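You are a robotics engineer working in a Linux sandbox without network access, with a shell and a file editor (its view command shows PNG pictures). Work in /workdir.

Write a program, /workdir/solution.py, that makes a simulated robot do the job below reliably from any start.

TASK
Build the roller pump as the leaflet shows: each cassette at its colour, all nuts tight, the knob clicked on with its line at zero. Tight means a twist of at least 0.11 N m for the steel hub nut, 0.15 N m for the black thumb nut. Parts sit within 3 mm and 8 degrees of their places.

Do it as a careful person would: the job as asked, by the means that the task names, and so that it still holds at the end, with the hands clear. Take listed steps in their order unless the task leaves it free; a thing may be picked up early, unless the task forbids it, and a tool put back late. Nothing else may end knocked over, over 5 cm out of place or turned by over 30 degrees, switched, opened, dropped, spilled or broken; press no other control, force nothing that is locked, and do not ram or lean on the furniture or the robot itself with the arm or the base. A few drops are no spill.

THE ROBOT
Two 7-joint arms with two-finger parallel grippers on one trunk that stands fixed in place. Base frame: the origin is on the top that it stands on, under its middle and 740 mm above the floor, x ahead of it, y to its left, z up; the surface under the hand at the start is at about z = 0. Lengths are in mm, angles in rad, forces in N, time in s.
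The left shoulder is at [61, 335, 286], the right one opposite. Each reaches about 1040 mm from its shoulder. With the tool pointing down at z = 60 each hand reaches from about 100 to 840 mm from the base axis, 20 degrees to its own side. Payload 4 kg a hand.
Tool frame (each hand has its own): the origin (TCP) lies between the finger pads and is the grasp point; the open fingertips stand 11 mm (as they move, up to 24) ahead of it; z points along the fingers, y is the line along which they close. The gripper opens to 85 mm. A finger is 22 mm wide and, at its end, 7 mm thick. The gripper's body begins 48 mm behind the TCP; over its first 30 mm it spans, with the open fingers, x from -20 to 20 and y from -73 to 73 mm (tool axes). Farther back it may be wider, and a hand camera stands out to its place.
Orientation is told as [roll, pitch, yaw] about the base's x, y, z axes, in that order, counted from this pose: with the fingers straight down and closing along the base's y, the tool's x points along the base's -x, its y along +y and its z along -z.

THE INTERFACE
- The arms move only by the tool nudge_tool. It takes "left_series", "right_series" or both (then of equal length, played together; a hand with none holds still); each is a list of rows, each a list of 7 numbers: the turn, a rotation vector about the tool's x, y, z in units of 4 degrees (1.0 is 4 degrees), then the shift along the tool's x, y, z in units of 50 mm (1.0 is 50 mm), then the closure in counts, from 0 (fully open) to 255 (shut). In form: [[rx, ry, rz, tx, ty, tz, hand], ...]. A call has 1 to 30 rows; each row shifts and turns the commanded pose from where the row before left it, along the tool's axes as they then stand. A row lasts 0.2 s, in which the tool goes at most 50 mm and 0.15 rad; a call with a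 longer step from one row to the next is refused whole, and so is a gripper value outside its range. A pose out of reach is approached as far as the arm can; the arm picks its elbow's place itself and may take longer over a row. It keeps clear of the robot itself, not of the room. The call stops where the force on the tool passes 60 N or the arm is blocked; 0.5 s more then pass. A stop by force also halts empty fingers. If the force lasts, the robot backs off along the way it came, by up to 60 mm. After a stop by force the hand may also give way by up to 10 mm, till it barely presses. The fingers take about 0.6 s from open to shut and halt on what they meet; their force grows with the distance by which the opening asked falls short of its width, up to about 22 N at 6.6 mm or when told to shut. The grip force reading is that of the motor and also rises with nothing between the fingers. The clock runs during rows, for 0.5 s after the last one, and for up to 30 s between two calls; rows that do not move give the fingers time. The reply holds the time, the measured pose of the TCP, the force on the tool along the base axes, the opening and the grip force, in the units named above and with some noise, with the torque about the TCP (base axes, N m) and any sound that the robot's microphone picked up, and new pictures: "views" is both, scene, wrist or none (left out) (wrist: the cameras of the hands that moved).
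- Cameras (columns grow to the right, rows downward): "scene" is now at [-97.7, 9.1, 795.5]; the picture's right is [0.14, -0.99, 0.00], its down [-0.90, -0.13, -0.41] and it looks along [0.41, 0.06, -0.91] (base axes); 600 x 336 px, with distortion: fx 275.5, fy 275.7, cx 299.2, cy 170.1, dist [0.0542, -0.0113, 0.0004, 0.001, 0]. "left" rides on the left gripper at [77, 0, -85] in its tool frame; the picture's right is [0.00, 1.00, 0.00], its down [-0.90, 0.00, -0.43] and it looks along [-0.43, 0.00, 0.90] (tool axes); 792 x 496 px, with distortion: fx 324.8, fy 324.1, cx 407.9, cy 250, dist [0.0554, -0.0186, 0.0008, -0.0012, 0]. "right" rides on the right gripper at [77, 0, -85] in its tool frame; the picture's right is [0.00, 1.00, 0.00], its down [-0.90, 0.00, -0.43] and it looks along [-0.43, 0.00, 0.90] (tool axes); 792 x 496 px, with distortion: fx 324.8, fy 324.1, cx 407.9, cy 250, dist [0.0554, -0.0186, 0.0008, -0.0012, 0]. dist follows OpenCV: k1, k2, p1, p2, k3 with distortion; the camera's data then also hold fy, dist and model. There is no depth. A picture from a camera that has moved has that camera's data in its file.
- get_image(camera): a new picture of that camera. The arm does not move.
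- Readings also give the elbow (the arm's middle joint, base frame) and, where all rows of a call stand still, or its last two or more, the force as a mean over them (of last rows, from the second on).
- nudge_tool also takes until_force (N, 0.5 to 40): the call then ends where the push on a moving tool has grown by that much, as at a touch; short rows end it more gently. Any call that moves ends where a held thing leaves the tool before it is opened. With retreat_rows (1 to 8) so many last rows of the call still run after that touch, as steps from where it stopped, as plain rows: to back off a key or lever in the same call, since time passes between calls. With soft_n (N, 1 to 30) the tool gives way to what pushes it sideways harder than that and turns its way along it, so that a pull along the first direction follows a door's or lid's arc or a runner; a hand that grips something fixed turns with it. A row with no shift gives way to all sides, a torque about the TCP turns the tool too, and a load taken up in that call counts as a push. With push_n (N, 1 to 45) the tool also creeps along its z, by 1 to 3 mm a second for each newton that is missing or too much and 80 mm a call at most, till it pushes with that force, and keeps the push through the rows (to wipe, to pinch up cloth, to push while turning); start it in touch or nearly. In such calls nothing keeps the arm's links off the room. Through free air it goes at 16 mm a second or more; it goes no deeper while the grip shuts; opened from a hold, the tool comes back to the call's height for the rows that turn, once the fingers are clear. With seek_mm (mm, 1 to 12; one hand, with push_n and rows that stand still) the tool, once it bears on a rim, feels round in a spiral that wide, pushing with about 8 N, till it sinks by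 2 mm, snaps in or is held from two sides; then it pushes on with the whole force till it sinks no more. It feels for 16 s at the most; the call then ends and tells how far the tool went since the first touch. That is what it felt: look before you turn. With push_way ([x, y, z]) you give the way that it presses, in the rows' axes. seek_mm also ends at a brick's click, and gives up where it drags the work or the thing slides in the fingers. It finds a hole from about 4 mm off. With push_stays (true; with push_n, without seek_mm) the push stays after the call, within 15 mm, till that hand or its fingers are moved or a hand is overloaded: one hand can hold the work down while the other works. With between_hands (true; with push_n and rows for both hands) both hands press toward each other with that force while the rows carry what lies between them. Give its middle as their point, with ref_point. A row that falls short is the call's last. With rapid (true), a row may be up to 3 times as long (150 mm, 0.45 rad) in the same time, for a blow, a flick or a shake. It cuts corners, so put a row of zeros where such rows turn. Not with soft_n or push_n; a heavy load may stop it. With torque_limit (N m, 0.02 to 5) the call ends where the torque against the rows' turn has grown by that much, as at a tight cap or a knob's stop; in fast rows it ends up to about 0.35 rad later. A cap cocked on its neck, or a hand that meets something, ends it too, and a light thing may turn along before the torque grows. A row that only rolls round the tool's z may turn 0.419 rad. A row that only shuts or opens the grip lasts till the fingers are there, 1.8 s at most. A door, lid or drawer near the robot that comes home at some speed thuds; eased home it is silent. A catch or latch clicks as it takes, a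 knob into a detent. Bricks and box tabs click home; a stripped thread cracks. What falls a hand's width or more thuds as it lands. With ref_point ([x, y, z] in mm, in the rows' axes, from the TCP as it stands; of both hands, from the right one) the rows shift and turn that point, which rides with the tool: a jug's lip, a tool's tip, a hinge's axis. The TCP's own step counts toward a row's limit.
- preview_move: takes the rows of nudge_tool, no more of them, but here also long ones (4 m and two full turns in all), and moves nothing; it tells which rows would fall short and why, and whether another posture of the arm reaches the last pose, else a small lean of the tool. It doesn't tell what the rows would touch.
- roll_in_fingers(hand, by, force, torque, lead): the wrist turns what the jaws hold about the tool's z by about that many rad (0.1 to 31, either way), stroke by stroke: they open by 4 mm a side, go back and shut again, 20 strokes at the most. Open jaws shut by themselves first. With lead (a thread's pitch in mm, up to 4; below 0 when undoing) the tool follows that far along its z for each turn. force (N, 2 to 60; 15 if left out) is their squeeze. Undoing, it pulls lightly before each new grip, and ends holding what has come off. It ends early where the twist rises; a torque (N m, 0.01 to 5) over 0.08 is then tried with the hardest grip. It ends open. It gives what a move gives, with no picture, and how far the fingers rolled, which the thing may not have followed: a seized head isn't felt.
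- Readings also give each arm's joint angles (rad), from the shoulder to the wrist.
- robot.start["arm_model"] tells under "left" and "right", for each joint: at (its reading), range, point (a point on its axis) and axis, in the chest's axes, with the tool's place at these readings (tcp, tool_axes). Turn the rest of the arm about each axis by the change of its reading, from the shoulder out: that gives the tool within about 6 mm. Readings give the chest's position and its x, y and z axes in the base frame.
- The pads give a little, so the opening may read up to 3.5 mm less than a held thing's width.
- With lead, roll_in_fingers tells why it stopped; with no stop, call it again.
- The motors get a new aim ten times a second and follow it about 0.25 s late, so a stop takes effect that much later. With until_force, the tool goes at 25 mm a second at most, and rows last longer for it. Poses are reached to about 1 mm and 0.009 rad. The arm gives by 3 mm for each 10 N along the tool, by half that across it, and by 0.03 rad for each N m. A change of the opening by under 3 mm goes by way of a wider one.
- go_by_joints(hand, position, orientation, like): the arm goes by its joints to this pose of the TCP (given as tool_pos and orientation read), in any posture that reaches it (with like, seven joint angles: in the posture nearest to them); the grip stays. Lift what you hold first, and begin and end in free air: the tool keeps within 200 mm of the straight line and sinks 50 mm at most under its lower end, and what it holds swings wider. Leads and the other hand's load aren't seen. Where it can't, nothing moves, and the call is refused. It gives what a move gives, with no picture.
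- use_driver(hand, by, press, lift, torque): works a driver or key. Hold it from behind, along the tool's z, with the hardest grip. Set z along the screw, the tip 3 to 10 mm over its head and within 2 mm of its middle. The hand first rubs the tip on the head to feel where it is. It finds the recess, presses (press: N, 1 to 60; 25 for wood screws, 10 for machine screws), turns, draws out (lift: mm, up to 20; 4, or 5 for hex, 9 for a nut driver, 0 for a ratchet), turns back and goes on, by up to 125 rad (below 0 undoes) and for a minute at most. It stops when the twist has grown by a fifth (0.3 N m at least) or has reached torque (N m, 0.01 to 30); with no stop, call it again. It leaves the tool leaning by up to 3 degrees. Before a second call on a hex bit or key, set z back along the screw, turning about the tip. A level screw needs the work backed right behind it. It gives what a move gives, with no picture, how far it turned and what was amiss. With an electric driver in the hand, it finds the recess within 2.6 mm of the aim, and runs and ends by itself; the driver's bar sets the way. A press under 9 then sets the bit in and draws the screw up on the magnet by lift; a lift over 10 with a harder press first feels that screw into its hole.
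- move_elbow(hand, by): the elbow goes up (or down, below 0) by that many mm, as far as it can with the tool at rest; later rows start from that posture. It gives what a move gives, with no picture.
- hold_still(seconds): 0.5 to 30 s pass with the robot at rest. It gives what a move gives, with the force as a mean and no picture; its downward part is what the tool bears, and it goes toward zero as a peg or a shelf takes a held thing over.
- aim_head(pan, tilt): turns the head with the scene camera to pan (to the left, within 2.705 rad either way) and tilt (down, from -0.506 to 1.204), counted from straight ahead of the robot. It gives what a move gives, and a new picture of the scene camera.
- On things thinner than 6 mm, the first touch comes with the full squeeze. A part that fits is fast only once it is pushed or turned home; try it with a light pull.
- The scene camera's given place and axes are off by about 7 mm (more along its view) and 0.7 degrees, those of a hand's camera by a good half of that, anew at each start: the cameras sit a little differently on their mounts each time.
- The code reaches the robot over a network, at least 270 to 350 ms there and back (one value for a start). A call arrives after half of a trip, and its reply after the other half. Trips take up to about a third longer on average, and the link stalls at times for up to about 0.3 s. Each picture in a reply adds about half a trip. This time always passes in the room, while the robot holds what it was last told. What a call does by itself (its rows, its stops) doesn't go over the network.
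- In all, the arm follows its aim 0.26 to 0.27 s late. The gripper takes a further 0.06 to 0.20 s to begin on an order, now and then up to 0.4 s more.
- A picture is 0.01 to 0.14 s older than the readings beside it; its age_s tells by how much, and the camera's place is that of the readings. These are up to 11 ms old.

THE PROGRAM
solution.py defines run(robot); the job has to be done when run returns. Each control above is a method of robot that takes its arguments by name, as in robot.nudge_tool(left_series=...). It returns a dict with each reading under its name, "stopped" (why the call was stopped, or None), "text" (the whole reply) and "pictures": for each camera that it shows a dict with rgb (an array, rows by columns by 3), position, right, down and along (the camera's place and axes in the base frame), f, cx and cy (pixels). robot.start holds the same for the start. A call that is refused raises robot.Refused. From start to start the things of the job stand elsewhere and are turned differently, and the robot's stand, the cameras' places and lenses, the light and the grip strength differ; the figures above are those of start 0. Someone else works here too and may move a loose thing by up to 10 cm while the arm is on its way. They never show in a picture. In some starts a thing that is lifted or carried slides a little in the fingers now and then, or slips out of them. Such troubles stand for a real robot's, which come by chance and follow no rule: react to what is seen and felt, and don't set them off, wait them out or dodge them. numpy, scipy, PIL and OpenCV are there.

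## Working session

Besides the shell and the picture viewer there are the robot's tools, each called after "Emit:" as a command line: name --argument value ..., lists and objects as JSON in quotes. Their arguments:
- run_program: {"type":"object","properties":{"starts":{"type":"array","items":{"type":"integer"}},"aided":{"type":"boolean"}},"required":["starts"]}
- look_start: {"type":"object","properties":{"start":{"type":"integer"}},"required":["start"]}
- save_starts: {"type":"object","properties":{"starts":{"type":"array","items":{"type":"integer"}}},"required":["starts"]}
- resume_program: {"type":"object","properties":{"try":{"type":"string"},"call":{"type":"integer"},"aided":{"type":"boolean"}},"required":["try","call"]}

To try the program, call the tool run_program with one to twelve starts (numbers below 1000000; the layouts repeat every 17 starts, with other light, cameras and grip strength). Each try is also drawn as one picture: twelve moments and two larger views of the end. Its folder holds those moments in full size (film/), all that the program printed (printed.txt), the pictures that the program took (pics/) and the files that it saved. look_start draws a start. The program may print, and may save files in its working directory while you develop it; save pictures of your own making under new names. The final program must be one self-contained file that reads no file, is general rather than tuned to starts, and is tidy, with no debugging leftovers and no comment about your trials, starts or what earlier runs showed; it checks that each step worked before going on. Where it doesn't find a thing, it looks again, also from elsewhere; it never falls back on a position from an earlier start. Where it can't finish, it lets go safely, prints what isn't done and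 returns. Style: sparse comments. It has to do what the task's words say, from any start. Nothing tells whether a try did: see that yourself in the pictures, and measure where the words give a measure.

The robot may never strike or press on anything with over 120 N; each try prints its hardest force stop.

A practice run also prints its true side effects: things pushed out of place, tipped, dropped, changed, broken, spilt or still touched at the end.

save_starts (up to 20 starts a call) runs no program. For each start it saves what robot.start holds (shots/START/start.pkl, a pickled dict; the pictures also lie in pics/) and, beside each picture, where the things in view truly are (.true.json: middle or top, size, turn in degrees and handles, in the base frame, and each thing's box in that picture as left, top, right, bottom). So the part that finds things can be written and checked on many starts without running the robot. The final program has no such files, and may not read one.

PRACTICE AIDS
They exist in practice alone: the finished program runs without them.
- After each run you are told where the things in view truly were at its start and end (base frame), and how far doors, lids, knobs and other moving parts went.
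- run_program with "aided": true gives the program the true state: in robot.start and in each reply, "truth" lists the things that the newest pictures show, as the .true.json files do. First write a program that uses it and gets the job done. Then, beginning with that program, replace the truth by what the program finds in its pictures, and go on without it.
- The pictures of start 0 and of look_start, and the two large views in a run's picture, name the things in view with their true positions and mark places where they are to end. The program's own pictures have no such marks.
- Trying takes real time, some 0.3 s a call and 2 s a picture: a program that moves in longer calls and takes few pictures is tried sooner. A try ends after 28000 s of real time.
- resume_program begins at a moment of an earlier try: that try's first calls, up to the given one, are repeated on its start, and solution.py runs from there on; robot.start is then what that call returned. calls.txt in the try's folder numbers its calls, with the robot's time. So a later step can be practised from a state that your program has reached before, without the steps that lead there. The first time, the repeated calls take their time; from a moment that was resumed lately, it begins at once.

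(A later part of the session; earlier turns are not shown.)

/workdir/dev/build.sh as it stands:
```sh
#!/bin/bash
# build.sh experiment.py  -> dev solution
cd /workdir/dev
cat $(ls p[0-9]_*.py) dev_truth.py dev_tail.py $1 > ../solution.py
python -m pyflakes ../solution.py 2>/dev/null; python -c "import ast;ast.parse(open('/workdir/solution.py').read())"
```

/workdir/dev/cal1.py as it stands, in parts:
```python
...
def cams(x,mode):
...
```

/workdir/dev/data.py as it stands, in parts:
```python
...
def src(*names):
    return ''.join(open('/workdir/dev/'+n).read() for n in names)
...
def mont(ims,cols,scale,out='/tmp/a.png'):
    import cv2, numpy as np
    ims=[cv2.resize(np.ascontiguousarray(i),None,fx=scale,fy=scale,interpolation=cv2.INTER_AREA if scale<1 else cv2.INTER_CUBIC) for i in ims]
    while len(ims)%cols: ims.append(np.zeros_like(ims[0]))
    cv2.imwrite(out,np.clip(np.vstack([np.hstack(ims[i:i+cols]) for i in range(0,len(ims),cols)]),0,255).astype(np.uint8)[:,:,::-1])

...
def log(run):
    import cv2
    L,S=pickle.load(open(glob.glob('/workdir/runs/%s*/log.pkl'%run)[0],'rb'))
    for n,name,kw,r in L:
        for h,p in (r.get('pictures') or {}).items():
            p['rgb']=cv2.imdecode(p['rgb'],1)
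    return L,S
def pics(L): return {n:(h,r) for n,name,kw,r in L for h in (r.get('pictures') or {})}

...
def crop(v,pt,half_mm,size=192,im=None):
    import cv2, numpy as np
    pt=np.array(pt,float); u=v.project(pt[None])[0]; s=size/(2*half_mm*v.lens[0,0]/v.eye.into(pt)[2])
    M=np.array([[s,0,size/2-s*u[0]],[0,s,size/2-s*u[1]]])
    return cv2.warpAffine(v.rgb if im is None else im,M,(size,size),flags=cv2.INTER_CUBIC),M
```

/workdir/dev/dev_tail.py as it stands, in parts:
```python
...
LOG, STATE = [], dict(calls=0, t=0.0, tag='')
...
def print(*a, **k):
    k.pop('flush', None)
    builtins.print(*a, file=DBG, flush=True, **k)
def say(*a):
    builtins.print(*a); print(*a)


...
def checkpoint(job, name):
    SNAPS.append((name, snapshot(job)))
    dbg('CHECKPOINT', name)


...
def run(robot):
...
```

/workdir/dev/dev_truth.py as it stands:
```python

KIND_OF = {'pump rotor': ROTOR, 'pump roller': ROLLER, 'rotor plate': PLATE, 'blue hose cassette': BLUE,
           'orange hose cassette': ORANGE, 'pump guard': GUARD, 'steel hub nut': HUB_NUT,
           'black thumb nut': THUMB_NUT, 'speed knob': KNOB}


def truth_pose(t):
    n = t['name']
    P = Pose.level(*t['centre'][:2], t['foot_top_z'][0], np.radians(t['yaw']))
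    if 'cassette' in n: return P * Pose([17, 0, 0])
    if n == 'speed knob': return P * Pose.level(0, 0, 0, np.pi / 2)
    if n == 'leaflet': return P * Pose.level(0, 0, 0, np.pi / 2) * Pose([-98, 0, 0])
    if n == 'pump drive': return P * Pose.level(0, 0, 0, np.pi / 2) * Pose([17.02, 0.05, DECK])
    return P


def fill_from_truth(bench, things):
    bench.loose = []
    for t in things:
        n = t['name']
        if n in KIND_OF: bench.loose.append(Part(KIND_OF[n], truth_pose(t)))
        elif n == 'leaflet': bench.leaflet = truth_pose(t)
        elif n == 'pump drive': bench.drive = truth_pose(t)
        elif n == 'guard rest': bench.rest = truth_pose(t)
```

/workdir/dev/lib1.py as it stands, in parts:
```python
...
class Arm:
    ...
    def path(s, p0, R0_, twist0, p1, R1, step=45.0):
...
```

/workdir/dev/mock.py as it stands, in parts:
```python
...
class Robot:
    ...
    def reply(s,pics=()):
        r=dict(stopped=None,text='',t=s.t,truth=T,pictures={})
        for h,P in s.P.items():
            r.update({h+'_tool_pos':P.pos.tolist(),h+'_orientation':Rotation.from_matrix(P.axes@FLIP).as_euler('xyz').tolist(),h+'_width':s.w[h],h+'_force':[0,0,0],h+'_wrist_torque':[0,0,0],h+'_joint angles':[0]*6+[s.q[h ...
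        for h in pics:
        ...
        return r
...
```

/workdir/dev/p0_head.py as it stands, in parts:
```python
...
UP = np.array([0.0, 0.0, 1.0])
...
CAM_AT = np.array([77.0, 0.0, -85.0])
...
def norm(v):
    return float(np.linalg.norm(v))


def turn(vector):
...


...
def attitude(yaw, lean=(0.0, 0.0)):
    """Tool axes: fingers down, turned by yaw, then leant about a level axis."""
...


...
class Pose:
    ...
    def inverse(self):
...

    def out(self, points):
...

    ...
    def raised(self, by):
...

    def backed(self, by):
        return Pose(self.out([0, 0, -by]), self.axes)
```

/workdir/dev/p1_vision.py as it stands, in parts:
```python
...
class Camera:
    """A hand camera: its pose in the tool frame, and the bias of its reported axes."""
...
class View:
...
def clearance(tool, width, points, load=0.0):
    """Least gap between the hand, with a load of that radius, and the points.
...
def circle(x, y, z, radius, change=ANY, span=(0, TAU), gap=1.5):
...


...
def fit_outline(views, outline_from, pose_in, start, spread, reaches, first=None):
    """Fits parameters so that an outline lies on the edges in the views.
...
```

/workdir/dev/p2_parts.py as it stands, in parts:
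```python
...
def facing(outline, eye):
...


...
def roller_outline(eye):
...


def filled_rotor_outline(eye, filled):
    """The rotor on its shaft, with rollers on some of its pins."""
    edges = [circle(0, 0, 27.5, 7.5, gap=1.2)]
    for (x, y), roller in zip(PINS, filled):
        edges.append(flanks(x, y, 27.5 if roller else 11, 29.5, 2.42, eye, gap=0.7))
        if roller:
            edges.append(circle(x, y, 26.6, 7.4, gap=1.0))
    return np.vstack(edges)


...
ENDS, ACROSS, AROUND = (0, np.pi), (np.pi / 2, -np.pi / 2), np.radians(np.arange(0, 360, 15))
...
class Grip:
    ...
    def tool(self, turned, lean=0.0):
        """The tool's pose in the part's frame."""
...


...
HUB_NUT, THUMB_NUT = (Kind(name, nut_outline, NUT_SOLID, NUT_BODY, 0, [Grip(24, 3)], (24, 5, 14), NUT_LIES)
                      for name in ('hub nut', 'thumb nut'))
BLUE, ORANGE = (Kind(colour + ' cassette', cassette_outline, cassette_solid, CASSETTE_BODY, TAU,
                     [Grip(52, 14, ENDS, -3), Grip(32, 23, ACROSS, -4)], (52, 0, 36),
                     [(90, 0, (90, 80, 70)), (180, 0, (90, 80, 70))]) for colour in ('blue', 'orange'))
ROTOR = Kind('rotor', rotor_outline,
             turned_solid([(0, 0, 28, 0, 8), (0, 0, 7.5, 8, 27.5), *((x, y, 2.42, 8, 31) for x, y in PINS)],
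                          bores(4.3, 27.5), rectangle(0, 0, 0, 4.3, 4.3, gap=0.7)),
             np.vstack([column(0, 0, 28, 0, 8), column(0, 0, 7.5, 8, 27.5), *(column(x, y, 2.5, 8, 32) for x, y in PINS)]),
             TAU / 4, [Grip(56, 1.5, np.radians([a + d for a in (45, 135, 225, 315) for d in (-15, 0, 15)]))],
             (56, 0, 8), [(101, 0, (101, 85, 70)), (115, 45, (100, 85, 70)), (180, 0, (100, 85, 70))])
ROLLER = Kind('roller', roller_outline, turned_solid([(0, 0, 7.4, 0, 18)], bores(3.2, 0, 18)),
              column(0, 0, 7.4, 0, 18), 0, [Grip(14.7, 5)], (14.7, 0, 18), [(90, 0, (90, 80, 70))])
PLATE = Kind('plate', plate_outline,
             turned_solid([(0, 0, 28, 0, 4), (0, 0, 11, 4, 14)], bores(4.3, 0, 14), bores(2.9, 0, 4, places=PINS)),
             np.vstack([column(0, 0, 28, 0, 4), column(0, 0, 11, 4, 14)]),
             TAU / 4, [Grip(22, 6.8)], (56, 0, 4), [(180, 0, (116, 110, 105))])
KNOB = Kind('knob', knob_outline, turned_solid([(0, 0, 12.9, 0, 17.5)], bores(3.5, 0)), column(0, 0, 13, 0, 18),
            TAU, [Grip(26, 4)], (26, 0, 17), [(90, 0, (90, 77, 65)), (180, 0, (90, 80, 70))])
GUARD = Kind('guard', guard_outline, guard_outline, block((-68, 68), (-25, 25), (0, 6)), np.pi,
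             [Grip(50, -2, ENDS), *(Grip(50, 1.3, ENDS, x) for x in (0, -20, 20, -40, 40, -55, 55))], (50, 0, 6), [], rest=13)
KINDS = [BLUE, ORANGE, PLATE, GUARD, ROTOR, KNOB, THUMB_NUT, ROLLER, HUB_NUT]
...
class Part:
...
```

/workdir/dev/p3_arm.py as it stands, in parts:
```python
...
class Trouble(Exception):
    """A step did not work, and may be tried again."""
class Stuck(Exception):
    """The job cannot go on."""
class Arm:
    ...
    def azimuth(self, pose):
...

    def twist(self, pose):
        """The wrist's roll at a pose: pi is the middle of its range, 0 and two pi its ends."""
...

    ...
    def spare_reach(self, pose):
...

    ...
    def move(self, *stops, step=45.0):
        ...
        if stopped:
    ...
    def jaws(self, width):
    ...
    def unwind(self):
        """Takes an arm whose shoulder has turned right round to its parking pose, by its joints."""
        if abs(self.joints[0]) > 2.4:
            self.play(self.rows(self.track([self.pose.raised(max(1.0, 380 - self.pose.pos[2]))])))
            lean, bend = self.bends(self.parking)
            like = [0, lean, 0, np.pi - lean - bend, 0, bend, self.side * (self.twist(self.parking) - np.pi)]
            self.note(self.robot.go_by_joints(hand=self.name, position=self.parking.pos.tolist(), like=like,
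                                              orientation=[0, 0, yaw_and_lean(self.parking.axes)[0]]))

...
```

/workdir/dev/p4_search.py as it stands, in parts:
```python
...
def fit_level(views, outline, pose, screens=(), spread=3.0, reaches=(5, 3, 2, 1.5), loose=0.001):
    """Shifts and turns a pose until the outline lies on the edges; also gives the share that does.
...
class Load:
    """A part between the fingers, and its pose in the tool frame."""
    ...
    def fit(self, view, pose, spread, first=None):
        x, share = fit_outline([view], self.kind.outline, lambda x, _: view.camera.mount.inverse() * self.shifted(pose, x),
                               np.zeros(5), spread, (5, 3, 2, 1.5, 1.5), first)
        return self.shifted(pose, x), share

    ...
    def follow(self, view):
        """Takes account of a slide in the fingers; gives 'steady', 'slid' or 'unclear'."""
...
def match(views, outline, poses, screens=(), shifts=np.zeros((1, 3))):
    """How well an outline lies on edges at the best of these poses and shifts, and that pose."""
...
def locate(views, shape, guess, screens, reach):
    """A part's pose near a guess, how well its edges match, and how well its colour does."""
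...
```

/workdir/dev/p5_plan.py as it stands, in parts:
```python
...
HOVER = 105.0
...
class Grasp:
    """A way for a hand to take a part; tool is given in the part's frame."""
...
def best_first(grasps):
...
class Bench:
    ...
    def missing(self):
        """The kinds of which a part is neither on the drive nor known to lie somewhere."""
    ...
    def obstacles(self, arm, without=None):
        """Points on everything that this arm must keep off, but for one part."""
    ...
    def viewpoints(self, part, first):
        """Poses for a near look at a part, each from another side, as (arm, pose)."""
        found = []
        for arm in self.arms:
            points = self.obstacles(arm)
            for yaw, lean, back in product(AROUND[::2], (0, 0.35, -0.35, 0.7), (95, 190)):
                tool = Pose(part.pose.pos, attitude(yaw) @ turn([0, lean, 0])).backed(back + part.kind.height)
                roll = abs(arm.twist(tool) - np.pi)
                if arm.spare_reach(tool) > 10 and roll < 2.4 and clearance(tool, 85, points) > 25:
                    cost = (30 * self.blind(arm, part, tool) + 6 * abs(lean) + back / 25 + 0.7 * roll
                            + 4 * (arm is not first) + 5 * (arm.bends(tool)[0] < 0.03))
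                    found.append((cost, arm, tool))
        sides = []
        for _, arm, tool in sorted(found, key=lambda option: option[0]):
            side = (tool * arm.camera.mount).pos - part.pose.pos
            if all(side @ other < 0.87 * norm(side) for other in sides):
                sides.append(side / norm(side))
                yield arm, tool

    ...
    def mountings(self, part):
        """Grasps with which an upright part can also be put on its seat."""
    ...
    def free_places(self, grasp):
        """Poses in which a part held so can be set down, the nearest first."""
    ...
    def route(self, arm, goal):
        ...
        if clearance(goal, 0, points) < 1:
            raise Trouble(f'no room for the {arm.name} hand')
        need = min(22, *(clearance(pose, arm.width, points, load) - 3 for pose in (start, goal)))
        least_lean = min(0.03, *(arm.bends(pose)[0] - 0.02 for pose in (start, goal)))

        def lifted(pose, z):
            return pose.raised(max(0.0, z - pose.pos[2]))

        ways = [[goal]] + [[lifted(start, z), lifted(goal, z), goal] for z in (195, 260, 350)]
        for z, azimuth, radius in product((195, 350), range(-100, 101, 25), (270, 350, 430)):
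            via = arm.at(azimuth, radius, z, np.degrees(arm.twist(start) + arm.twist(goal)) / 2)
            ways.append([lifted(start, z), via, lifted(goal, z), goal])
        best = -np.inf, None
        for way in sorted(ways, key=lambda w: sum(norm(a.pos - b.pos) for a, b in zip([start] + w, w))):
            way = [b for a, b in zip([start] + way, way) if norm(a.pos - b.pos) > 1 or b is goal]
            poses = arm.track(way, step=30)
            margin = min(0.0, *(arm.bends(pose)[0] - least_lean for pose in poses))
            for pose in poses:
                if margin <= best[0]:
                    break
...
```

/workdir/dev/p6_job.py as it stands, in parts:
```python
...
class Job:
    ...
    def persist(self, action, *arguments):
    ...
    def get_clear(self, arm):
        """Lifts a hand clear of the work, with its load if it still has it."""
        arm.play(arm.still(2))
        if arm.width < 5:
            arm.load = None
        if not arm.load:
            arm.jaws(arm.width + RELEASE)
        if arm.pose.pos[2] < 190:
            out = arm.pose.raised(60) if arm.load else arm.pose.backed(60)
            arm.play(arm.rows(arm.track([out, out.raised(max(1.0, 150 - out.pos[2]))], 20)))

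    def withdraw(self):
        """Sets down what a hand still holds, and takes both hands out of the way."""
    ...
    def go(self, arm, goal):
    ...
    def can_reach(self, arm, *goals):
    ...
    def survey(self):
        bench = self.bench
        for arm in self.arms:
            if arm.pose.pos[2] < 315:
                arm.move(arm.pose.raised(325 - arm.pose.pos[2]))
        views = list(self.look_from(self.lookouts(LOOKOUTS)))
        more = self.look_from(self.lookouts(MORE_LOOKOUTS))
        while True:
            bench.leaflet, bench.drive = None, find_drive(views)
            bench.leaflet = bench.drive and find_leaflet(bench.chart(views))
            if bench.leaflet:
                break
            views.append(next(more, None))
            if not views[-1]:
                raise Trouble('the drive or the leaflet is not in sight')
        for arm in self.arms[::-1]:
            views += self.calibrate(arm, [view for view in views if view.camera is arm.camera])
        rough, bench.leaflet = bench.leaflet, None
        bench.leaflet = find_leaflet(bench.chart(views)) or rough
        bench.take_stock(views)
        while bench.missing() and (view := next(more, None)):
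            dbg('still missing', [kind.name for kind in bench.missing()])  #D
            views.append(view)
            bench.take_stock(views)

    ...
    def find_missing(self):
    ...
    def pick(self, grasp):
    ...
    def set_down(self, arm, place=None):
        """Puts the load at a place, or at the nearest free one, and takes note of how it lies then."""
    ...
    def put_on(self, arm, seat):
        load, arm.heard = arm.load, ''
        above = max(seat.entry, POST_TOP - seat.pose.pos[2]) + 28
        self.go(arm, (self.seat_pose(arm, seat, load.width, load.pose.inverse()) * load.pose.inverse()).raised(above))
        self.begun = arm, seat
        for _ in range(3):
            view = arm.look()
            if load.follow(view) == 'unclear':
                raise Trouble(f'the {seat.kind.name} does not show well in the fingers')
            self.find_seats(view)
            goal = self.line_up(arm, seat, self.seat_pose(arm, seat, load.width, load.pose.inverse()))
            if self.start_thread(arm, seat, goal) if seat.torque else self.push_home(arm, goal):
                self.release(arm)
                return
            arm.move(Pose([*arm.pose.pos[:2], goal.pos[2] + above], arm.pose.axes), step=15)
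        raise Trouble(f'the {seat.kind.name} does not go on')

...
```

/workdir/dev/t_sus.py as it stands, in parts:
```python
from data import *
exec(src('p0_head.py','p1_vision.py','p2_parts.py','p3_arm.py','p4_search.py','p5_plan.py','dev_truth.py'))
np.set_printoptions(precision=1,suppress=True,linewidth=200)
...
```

```bash
cd /workdir/dev && grep -B4 -A3 "Trying" dbg.txt | cut -c1-160; cat > t_hand.py <<'E'
from data import *
exec(src('p0_head.py','p1_vision.py','p2_parts.py','p3_arm.py','p4_search.py','dev_truth.py'))
np.set_printoptions(precision=1,suppress=True,linewidth=200)
import re, multiprocessing as mp
cv2.setNumThreads(1)
OUT=[]
def dbg(*a): OUT.append(a)
BY={k.name:k for k in KINDS}
def one(run):
    L,S=log(run); P=pics(L); s=S[0][1]; cams={}
    for h,(e,bi,_) in zip(('left','right'),s['cams']):
        cam=Camera(); cam.mount=Pose(*e); cam.biases=list(bi)*8; cam.bias=turn(np.mean(bi,0)); cams[h]=cam
    V=lambda n:View(P[n][1],P[n][0],cams[P[n][0]])
    res=[]; part=load=None
    for line in open(glob.glob('/workdir/runs/%s*/printed.txt'%run)[0]):
        m=re.match(r'\[(\d+) \d+\] (plan|bring out|sight|close|shut|in hand) (.*)',line)
        if not m: continue
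        n,tag,rest=int(m[1]),m[2],m[3]
        if tag in('plan','bring out'):
            name=rest.split(' [')[0]; part=Part(BY[name],Pose(np.array(rest.split('[')[1].split(']')[0].split(),float)))
        elif tag=='sight': part.pose=locate([V(n)],part.kind,part.pose,[],6)[0]
        elif tag=='close': part.pose=fit_level([V(n)],part.kind.outline,part.pose)[0]
        elif tag=='shut':
            load=Load(part,V(n)); a=OUT[-1]; res.append((run[-3:],n,part.kind.name,'held',a[2],a[3],a[4]))
        elif tag=='in hand':
            r=load.follow(V(n)); a=OUT[-1]; res.append((run[-3:],n,part.kind.name,r,a[1],a[2],a[3]))
    return res
if __name__=='__main__':
    with mp.Pool(2) as Pl: res=sum(Pl.map(one,['010_start%d'%n for n in (103,104,105,106,108,109,110,111,112,114,115,116)]),[])
    for k in BY:
        for tag in ('held','steady'):
            rs=[r for r in res if r[2]==k and r[3]==tag]
            print(k,tag,len(rs),'share',np.percentile([r[6] for r in rs],[0,10,50])*100,'dpos max',np.abs([r[4] for r in rs]).max(0),'drot max',np.abs([r[5] for r in rs]).max(0))
    for r in res:
        if r[3] in('slid','unclear') or (r[3]=='held' and (norm(r[4])>1.5 or norm(r[5])>3.4)): print(*r[:6],'%.2f'%r[6])
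E
time python t_hand.py
```

```text
[166 271] sight [0. 0. 0.] 0.00 1.00 1.00
[168 274] close [0. 0. 0.] 0.00 1.00
[171 278] shut 52 [0. 0. 0.] [0 0 0]
[171 278] held [-3.    0.   34.55] [0. 0. 0.] [0. 0. 0.] 1.00
Trying again: no free way for the left hand
[172 280]   at left [ 233.86 -341.42  139.55] [ 0. -0.] 52 [0 0 0]
[177 289] in hand [0. 0. 0.] [0. 0. 0.] 1.00
[179 292] set down [200.   -24.95   0.  ] [0. 0. 0.] [0 0 0]
blue cassette held 17 share [88.1 91.6 95.6] dpos max [0.7 0.1 0.9] drot max [0.6 1.8 1.2]
blue cassette steady 23 share [93.2 94.8 99. ] dpos max [0.3 0.1 0.3] drot max [0.1 0.8 0.5]
orange cassette held 21 share [87.4 88.7 96.8] dpos max [0.5 0.2 0.6] drot max [0.3 1.4 1.2]
orange cassette steady 28 share [81.5 88.8 92.3] dpos max [0.3 0.2 0.3] drot max [0.2 1.1 0.3]
plate held 12 share [69.9 70.1 77.9] dpos max [0.4 0.1 0.5] drot max [0.2 0.7 0.4]
plate steady 28 share [68.1 71.5 76.8] dpos max [0.4 0.  0.5] drot max [0.  1.6 1.7]
guard held 10 share [82.3 82.9 85. ] dpos max [0.2 0.2 1.2] drot max [0.  0.5 0.2]
guard steady 17 share [77.5 78.4 83. ] dpos max [0.4 0.1 0.2] drot max [0.  0.1 0.1]
rotor held 14 share [66.6 86.  90.1] dpos max [0.7 0.  0.4] drot max [0.  2.9 0.1]
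rotor steady 23 share [73.7 83.8 86.9] dpos max [0.4 0.  0.2] drot max [0.1 0.7 0.3]
knob held 9 share [90.5 90.7 92.5] dpos max [0.3 0.1 0.3] drot max [0.  1.8 0.5]
knob steady 17 share [89.7 90.7 94.1] dpos max [0.2 0.  0.3] drot max [0.  0.6 1.2]
thumb nut held 20 share [87.6 90.5 96.6] dpos max [0.2 0.1 0.2] drot max [0.  1.8 0. ]
thumb nut steady 36 share [89.2 92.9 95.9] dpos max [0.2 0.1 0.3] drot max [0.  0.8 0. ]
roller held 54 share [54.4 67.  76.1] dpos max [0.9 0.4 0.4] drot max [0.  4.4 0. ]
roller steady 85 share [71.6 75.  84.1] dpos max [0.4 0.5 0.3] drot max [0.  1.7 0. ]
hub nut held 11 share [65.  79.9 93. ] dpos max [0.2 0.  0.1] drot max [0.  1.7 0. ]
hub nut steady 19 share [83.  84.5 91.7] dpos max [0.2 0.1 0.2] drot max [0.  1.5 0. ]
103 144 roller slid [ 2.1 -0.1 -1.7] [-0.   9.5 -0. ] 0.60
103 184 plate slid [-0.6 -0.   0.7] [ 0.  -0.1 -1.6] 0.74
104 44 rotor slid [0.1 0.  2.9] [ 0.   0.1 -2.5] 0.86
104 62 roller held [ 0.7  0.1 -0. ] [-0.   3.4 -0. ] 0.75
104 88 roller held [ 0.9 -0.  -0. ] [-0.  4. -0.] 0.74
104 188 plate slid [-0.3 -0.   0.3] [ 0.1  0.  -6.8] 0.75
104 381 thumb nut slid [-0.2  0.  -2. ] [ 0. -0.  0.] 0.97
105 45 rotor slid [0.  0.  0.2] [-0.   0.2  2.6] 0.89
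106 65 roller held [ 0.7  0.  -0.1] [-0.   3.4 -0. ] 0.77
106 71 roller slid [-0.4  0.1  0.1] [-0.  -1.9 -0. ] 0.80
108 80 roller slid [ 0.5 -0.2 -0.1] [-0.   2.4 -0. ] 0.76
108 101 roller slid [0.5 0.4 0.3] [-0.   2.7 -0. ] 0.93
108 122 roller slid [-0.5 -0.1  0.1] [-0.  -1.9 -0. ] 0.86
108 222 blue cassette slid [ 2.7 -0.2 -0.3] [0.2 4.2 0.3] 0.88
108 239 blue cassette slid [1.4 0.1 0.9] [-0.   5.4 -0.1] 0.99
108 384 knob slid [-0.1  0.1 -1.7] [ 0.  -0.2  0.4] 0.90
109 160 roller slid [1.3 0.2 0. ] [-0.   5.3 -0. ] 0.63
109 173 roller held [ 0.7 -0.   0.1] [-0.   3.6 -0. ] 0.77
109 202 plate slid [-0.4  0.   0.4] [ 0.  -0.1 -9.3] 0.80
109 231 plate slid [-0.5 -0.  -1. ] [ 0.  -1.  -0.1] 0.75
109 295 hub nut slid [ 0.4 -0.1 -0.1] [-0.   2.5  0. ] 0.97
109 393 guard slid [ 0.9  0.2 -0.7] [-0.   0.1  0.1] 0.80
110 144 roller slid [-0.8  0.  -0.1] [-0.  -3.1 -0. ] 0.88
110 192 plate slid [-0.3 -0.   0.4] [ 0.  -0.1 -5.5] 0.78
110 284 orange cassette slid [0.8 0.1 0. ] [0.  2.2 0. ] 0.94
110 307 guard slid [ 0.6  0.1 -0.5] [-0.   0.2  0.2] 0.81
111 66 roller slid [ 0.   0.1 -1.9] [-0.   0.5 -0. ] 0.88
111 94 roller slid [-0.6  0.1 -0. ] [ 0.  -2.8  0. ] 0.80
111 120 roller slid [ 0.6  0.  -0.2] [-0.  3. -0.] 0.83
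111 179 plate slid [-0.3  0.   0.4] [-0.  -0.1  1.8] 0.72
111 378 thumb nut slid [-0.2  0.  -1.5] [ 0.  -0.7  0. ] 0.96
112 73 roller slid [0.6 0.1 0.8] [-0.  3. -0.] 0.79
112 146 roller slid [1.2 0.1 0.2] [-0.   5.5 -0. ] 0.63
112 159 roller held [0.9 0.  0.1] [-0.   4.4 -0. ] 0.84
112 187 plate slid [-0.3 -0.   0.3] [0.  0.  3.7] 0.66
114 77 roller slid [ 0.4 -0.1  0. ] [-0.   1.9 -0. ] 0.85
114 174 plate slid [-0.4  0.   0.4] [ 0.1 -0.1 -6.8] 0.73
115 117 roller slid [-0.7 -0.3 -0.9] [-0.  -2.8  0. ] 0.69
115 135 roller slid [0.5 0.  0.1] [ 0.   2.6 -0. ] 0.78
116 98 roller slid [-0.4  0.   0.2] [-0.  -1.8 -0. ] 0.74
116 129 roller slid [0.5 0.1 0. ] [-0.   2.3 -0. ] 0.89
116 215 plate slid [-0.6 -0.  -0.3] [ 0.1 -0.4 -6.5] 0.76
116 310 orange cassette slid [0.7 0.  0.1] [0.  2.1 0. ] 0.95
real	1m35.315s
user	2m58.348s
sys	0m3.433s
```

```bash
cd /workdir/dev && cat > /tmp/t.py <<'E'
import sys; sys.path.insert(0,'/workdir/dev')
from t_hand import *
ims=[];ims2=[]
for run,n1 in (('010_start103',144),('010_start109',160),('010_start112',146),('010_start110',144),('010_start111',66)):
    L,S=log(run); P=pics(L); s=S[0][1]; cams={}
    for h,(e,bi,_) in zip(('left','right'),s['cams']):
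        cam=Camera(); cam.mount=Pose(*e); cam.biases=list(bi)*8; cam.bias=turn(np.mean(bi,0)); cams[h]=cam
    V=lambda n:View(P[n][1],P[n][0],cams[P[n][0]])
    shut=[int(m[1]) for m in (re.match(r'\[(\d+) \d+\] shut',l) for l in open(glob.glob('/workdir/runs/%s*/printed.txt'%run)[0])) if m and int(m[1])<n1][-1]
    for n,o in ((shut,ims),(n1,ims2)):
        v=V(n); o.append(crop(v,v.tool.out([0,0,18]),22,300)[0])
mont(ims+ims2,5,0.85)
E
python /tmp/t.py
```

```text
(no output)
```

View /tmp/a.png

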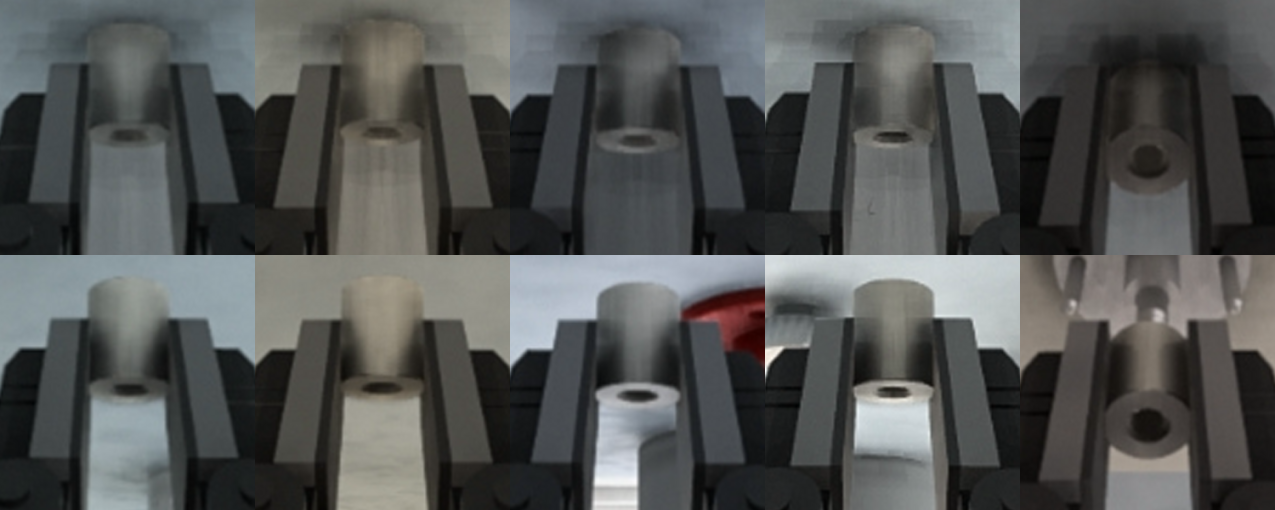

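```bash
cd /workdir/dev && python - <<'E'
s=open('p2_parts.py').read()
s=s.replace('''def filled_rotor_outline''','''def held_roller_outline(eye):
    return np.vstack([roller_outline(eye), facing(circle(0, 0, 0.2, 7.4, gap=0.5), eye)])


def filled_rotor_outline''')
open('p2_parts.py','w').write(s)
s=open('p4_search.py').read()
s=s.replace('''        x, share = fit_outline([view], self.kind.outline, lambda x, _:''','''        outline = held_roller_outline if self.kind is ROLLER else self.kind.outline
        x, share = fit_outline([view], outline, lambda x, _:''')
open('p4_search.py','w').write(s)
E
python t_hand.py | grep roller
```

```text
roller held 54 share [65.  70.7 78.3] dpos max [0.5 0.2 0.6] drot max [0.  2.3 0. ]
roller steady 92 share [63.3 74.5 82.7] dpos max [0.5 0.3 0.5] drot max [0.  1.6 0. ]
103 70 roller slid [ 0.2 -0.2 -0.3] [-0.   2.2 -0. ] 0.77
103 144 roller slid [0.8 0.4 0.6] [-0.  4. -0.] 0.58
105 178 roller slid [ 0.5 -0.  -0.6] [0.  0.2 0. ] 0.91
106 68 roller slid [-0.6 -0.   0.6] [-0.  -1.6 -0. ] 0.83
109 89 roller slid [ 0.2 -0.1  0.1] [-0.  2. -0.] 0.79
109 176 roller slid [ 0.1 -0.   0.2] [-0.  2. -0.] 0.91
110 144 roller slid [-0.2 -0.1 -0.5] [ 0.  -2.6  0. ] 0.89
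111 66 roller slid [-0.5  0.  -1.6] [-0.  -0.2 -0. ] 0.92
111 120 roller slid [0.4 0.1 0. ] [-0.   2.8 -0. ] 0.87
116 129 roller slid [0.  0.1 0.3] [-0.   1.9 -0. ] 0.83
```

```bash
cd /workdir/dev && python - <<'E'
s=open('p5_plan.py').read()
s=s.replace('''        roll = abs(arm.twist(tool) - np.pi)
        margins = [min(arm.spare_reach(tool), arm.spare_reach(tool.backed(HOVER))) / 2, (np.pi - 0.5 - roll) * 25]
''','''        roll, hover = abs(arm.twist(tool) - np.pi), tool.backed(HOVER)
        margins = [min(map(arm.spare_reach, (tool, hover, hover.lifted(195)))) / 2, (np.pi - 0.5 - roll) * 25]
''')
s=s.replace('''
        def lifted(pose, z):
            return pose.raised(max(0.0, z - pose.pos[2]))

''','')
s=s.replace("[lifted(start, z), lifted(goal, z), goal]","[start.lifted(z), goal.lifted(z), goal]").replace("[lifted(start, z), via, lifted(goal, z), goal]","[start.lifted(z), via, goal.lifted(z), goal]")
open('p5_plan.py','w').write(s)
s=open('p0_head.py').read()
s=s.replace('''    def backed(self, by):''','''    def lifted(self, z):
        return self.raised(max(0.0, z - self.pos[2]))

    def backed(self, by):''')
open('p0_head.py','w').write(s)
s=open('p3_arm.py').read()
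s=s.replace("self.pose.raised(max(1.0, 380 - self.pose.pos[2]))","self.pose.lifted(380)")
open('p3_arm.py','w').write(s)
s=open('p6_job.py').read()
s=s.replace("out.raised(max(1.0, 150 - out.pos[2]))","out.lifted(150)").replace("arm.pose.raised(325 - arm.pose.pos[2])","arm.pose.lifted(325)")
s=s.replace("arm.move(Pose([*arm.pose.pos[:2], goal.pos[2] + above], arm.pose.axes), step=15)","arm.move(arm.pose.lifted(goal.pos[2] + above), step=15)")
open('p6_job.py','w').write(s)
E
cat > x6.py <<'E'


def true_state(arm, kind, near):
    c = [x for x in arm.reply.get('truth') or [] if KIND_OF.get(x['name']) is kind]
    c.sort(key=lambda x: norm(np.subtract(x['centre'][:2], near[:2])))
    return c and (c[0]['centre'], c[0]['tilt'])


def experiment(robot):
    job = Job(robot)
    job.persist(job.survey)
    bench = job.bench
    rng = np.random.default_rng(int(robot.start['right_tool_pos'][0] * 10))
    checkpoint(job, 'surveyed')
    order = [ROLLER, HUB_NUT, KNOB, PLATE, THUMB_NUT, ROTOR, BLUE, GUARD]
    k0 = int(rng.integers(8))
    result = []
    inspect = job.inspect

    def told(guess):
        inspect(guess)
        dbg('   truth', true_state(job.last_arm, guess.kind.upright, guess.pose.pos))
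    job.inspect = told

    def mend():
        for _ in range(8):
            if bench.missing():
                job.find_missing()
                if bench.missing(): raise Stuck('not found')
            odd = [p for p in bench.loose if p.kind not in KINDS or (p.kind is GUARD and not bench.mountings(p))]
            if not odd: return
            beside = [p for p in bench.loose if p not in odd and norm(p.pose.pos - odd[0].pose.pos) < 100]
            if not any(map(job.bring_out, odd + beside)): raise Trouble('no hand can')
        raise Stuck('rounds')

    def step():
        for arm in job.arms:
            if arm.load: job.set_down(arm)
        mend()

    for kind in (order * 3)[k0:]:
        if STATE['t'] > 560: break
        ways = best_first(g for p in bench.loose if p.kind is kind for g in bench.mountings(p)[:1])
        if not ways: continue
        grasp, t0 = ways[0], STATE['t']
        arm = grasp.arm
        try:
            job.pick(grasp)
            if kind is not GUARD:
                held = Grasp(0, arm, Part(kind, arm.pose * arm.load.pose), arm.load.width, arm.load.pose.inverse())
                spot = next(bench.free_places(held)).pos
                high = rng.uniform(70, 130)
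                az = arm.azimuth(Pose(spot, attitude(0)))
                goal = Pose(spot + high * UP, attitude(az - np.pi + rng.uniform(-0.8, 0.8)) @ turn([0, 1.35, 0]))
                if clearance(goal, 85, bench.obstacles(arm)) > 15 and arm.spare_reach(goal) > 0:
                    job.go(arm, goal)
            else:
                arm.move(Pose(arm.pose.out([rng.uniform(-40, 40), rng.uniform(-35, 35), 0]), arm.pose.axes))
            arm.jaws(arm.width + 14)
            arm.load = None
            job.get_clear(arm)
            dbg('DROPPED', kind.name, arm.pose.pos)
        except Trouble as e:
            dbg('trouble in setup', e)
            job.get_clear(arm)
        n0, t1 = STATE['calls'], STATE['t']
        try:
            job.persist(step)
            result.append('%s %.0fs' % (kind.name, STATE['t'] - t1))
            checkpoint(job, 'mended %d' % len(result))
        except Stuck as e:
            result.append('%s STUCK %s' % (kind.name, e))
            break
    say(result)
    job.withdraw()
E
./build.sh x6.py; python - <<'E'
import sys; sys.path.insert(0,'/workdir/dev')
from data import *
exec(src('p0_head.py','p1_vision.py','p2_parts.py'))
print((attitude(0)@turn([0,1.35,0]))@CAM_AT)
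for k in KINDS:
    for l in k.lies[1:]:
        print(k.name,[(round(w,1),round(np.degrees(np.arcsin(t.axes[2,0]))),round(np.degrees(b))) for w,t,b in l.righting_grasps],len(l.grips))
E
```

```text
[66.07297051  0.         93.74626696]
blue cassette [(np.float64(7.4), 18, 70), (np.float64(9.2), 27, 80), (np.float64(10.0), 36, 80), (np.float64(11.7), 45, 90), (np.float64(11.6), 54, 90), (np.float64(11.6), 63, 90), (np.float64(11.6), 72, 90), (np.float64(10.9), -45, 90), (np.float64(12.0), -36, 90), (np.float64(11.9), -27, 90), (np.float64(11.4), -18, 90), (np.float64(9.7), -9, 90)] 1
blue cassette [(np.float64(7.9), 27, 70), (np.float64(10.0), 36, 80), (np.float64(10.6), 45, 90), (np.float64(11.9), 54, 90), (np.float64(11.9), 63, 90), (np.float64(11.3), 72, 90), (np.float64(7.5), -54, 80), (np.float64(11.7), -45, 90), (np.float64(11.6), -36, 90), (np.float64(11.7), -27, 90), (np.float64(11.6), -18, 90), (np.float64(10.0), -9, 80), (np.float64(8.0), 0, 70), (np.float64(7.6), 9, 70)] 1
orange cassette [(np.float64(7.4), 18, 70), (np.float64(9.2), 27, 80), (np.float64(10.0), 36, 80), (np.float64(11.7), 45, 90), (np.float64(11.6), 54, 90), (np.float64(11.6), 63, 90), (np.float64(11.6), 72, 90), (np.float64(10.9), -45, 90), (np.float64(12.0), -36, 90), (np.float64(11.9), -27, 90), (np.float64(11.4), -18, 90), (np.float64(9.7), -9, 90)] 1
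orange cassette [(np.float64(7.9), 27, 70), (np.float64(10.0), 36, 80), (np.float64(10.6), 45, 90), (np.float64(11.9), 54, 90), (np.float64(11.9), 63, 90), (np.float64(11.3), 72, 90), (np.float64(7.5), -54, 80), (np.float64(11.7), -45, 90), (np.float64(11.6), -36, 90), (np.float64(11.7), -27, 90), (np.float64(11.6), -18, 90), (np.float64(10.0), -9, 80), (np.float64(8.0), 0, 70), (np.float64(7.6), 9, 70)] 1
plate [(np.float64(2.9), 63, 110), (np.float64(4.8), 72, 116), (np.float64(3.6), -45, 116), (np.float64(4.9), -36, 116), (np.float64(1.6), -27, 110)] 1
rotor [(np.float64(5.0), 27, 70), (np.float64(5.0), 36, 70), (np.float64(6.8), 45, 85), (np.float64(6.9), 54, 85), (np.float64(7.0), 63, 85), (np.float64(7.0), 72, 85), (np.float64(1.1), -54, 70), (np.float64(6.8), -45, 85), (np.float64(7.0), -36, 85), (np.float64(6.5), -27, 85), (np.float64(6.9), -18, 85), (np.float64(6.4), -9, 85), (np.float64(5.0), 0, 70), (np.float64(4.0), 9, 70)] 1
rotor [(np.float64(-0.8), 18, 70), (np.float64(5.0), 27, 70), (np.float64(5.0), 36, 70), (np.float64(6.9), 45, 85), (np.float64(7.0), 54, 85), (np.float64(8.6), 63, 100), (np.float64(8.8), 72, 100), (np.float64(1.2), -54, 85), (np.float64(8.7), -45, 100), (np.float64(8.8), -36, 100), (np.float64(8.6), -27, 100), (np.float64(6.9), -18, 85), (np.float64(7.0), -9, 85), (np.float64(5.0), 0, 70), (np.float64(4.9), 9, 70)] 1
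rotor [(np.float64(4.7), 18, 70), (np.float64(5.0), 27, 70), (np.float64(6.9), 36, 85), (np.float64(7.0), 45, 85), (np.float64(9.0), 54, 100), (np.float64(8.9), 63, 100), (np.float64(9.0), 72, 100), (np.float64(5.2), -54, 100), (np.float64(9.0), -45, 100), (np.float64(9.0), -36, 100), (np.float64(9.0), -27, 100), (np.float64(8.2), -18, 100), (np.float64(7.0), -9, 85), (np.float64(5.0), 0, 70), (np.float64(5.0), 9, 70)] 1
knob [(np.float64(7.0), 18, 65), (np.float64(8.0), 27, 65), (np.float64(9.7), 36, 77), (np.float64(10.0), 45, 77), (np.float64(9.9), 54, 90), (np.float64(10.7), 63, 90), (np.float64(10.7), 72, 90), (np.float64(9.2), -45, 77), (np.float64(11.6), -36, 90), (np.float64(11.1), -27, 90), (np.float64(11.2), -18, 90), (np.float64(9.7), -9, 77), (np.float64(9.2), 0, 77), (np.float64(7.6), 9, 65)] 2
knob [(np.float64(7.9), 27, 70), (np.float64(9.8), 36, 80), (np.float64(9.7), 45, 80), (np.float64(11.9), 54, 90), (np.float64(11.7), 63, 90), (np.float64(11.8), 72, 90), (np.float64(9.0), -45, 80), (np.float64(10.8), -36, 90), (np.float64(11.7), -27, 90), (np.float64(11.6), -18, 90), (np.float64(10.0), -9, 80), (np.float64(8.0), 0, 70), (np.float64(6.4), 9, 70)] 1
thumb nut [(np.float64(7.2), -9, 32), (np.float64(9.2), 0, 42), (np.float64(9.3), 9, 42), (np.float64(9.2), 18, 42), (np.float64(9.7), 27, 42), (np.float64(9.8), 36, 42), (np.float64(9.6), 45, 42), (np.float64(9.5), 54, 42), (np.float64(9.5), 63, 42), (np.float64(8.9), 72, 42), (np.float64(8.6), -45, 42), (np.float64(9.8), -36, 42), (np.float64(9.7), -27, 42), (np.float64(9.2), -18, 42), (np.float64(9.3), -9, 42), (np.float64(9.2), 0, 42), (np.float64(8.8), 9, 42), (np.float64(9.1), 18, 42), (np.float64(9.3), 27, 42), (np.float64(7.7), 36, 32), (np.float64(6.8), 45, 32)] 1
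thumb nut [(np.float64(6.0), 27, 70), (np.float64(7.6), 36, 80), (np.float64(8.0), 45, 80), (np.float64(6.9), 54, 90), (np.float64(7.5), 63, 80), (np.float64(8.7), 72, 90), (np.float64(4.3), -45, 80), (np.float64(7.6), -36, 80), (np.float64(9.0), -27, 90), (np.float64(9.4), -18, 90), (np.float64(7.3), -9, 80), (np.float64(5.6), 0, 70), (np.float64(-0.7), 9, 70)] 2
thumb nut [(np.float64(2.7), 54, 84), (np.float64(4.4), 63, 84), (np.float64(6.5), 72, 90), (np.float64(0.7), -18, 78), (np.float64(2.3), -9, 84), (np.float64(1.4), 0, 78)] 1
roller [(np.float64(6.1), 27, 70), (np.float64(6.7), 36, 70), (np.float64(6.6), 45, 80), (np.float64(6.6), 54, 90), (np.float64(8.4), 63, 80), (np.float64(10.6), 72, 90), (np.float64(2.1), -45, 80), (np.float64(6.7), -36, 70), (np.float64(6.5), -27, 90), (np.float64(10.9), -18, 90), (np.float64(9.4), -9, 80), (np.float64(7.6), 0, 70), (np.float64(4.7), 9, 70)] 2
hub nut [(np.float64(7.2), -9, 32), (np.float64(9.2), 0, 42), (np.float64(9.3), 9, 42), (np.float64(9.2), 18, 42), (np.float64(9.7), 27, 42), (np.float64(9.8), 36, 42), (np.float64(9.6), 45, 42), (np.float64(9.5), 54, 42), (np.float64(9.5), 63, 42), (np.float64(8.9), 72, 42), (np.float64(8.6), -45, 42), (np.float64(9.8), -36, 42), (np.float64(9.7), -27, 42), (np.float64(9.2), -18, 42), (np.float64(9.3), -9, 42), (np.float64(9.2), 0, 42), (np.float64(8.8), 9, 42), (np.float64(9.1), 18, 42), (np.float64(9.3), 27, 42), (np.float64(7.7), 36, 32), (np.float64(6.8), 45, 32)] 1
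hub nut [(np.float64(6.0), 27, 70), (np.float64(7.6), 36, 80), (np.float64(8.0), 45, 80), (np.float64(6.9), 54, 90), (np.float64(7.5), 63, 80), (np.float64(8.7), 72, 90), (np.float64(4.3), -45, 80), (np.float64(7.6), -36, 80), (np.float64(9.0), -27, 90), (np.float64(9.4), -18, 90), (np.float64(7.3), -9, 80), (np.float64(5.6), 0, 70), (np.float64(-0.7), 9, 70)] 2
hub nut [(np.float64(2.7), 54, 84), (np.float64(4.4), 63, 84), (np.float64(6.5), 72, 90), (np.float64(0.7), -18, 78), (np.float64(2.3), -9, 84), (np.float64(1.4), 0, 78)] 1
```

```bash
cd /workdir/dev && python - <<'E'
s=open('x6.py').read()
a=s.index("                az = arm.azimuth"); b=s.index("            else:\n                arm.move(Pose(arm.pose.out")
s=s[:a]+'''                for yaw in rng.permutation(AROUND):
                    goal = Pose(spot + high * UP, attitude(yaw) @ turn([0, 1.35, 0]))
                    if (clearance(goal, 85, bench.obstacles(arm)) > 15 and arm.spare_reach(goal) > 20
                            and abs(arm.twist(goal) - np.pi) < 2.2 and job.can_reach(arm, goal)):
                        job.go(arm, goal)
                        break
'''+s[b:]
open('x6.py','w').write(s)
E
./build.sh x6.py
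```

```text
(no output)
```

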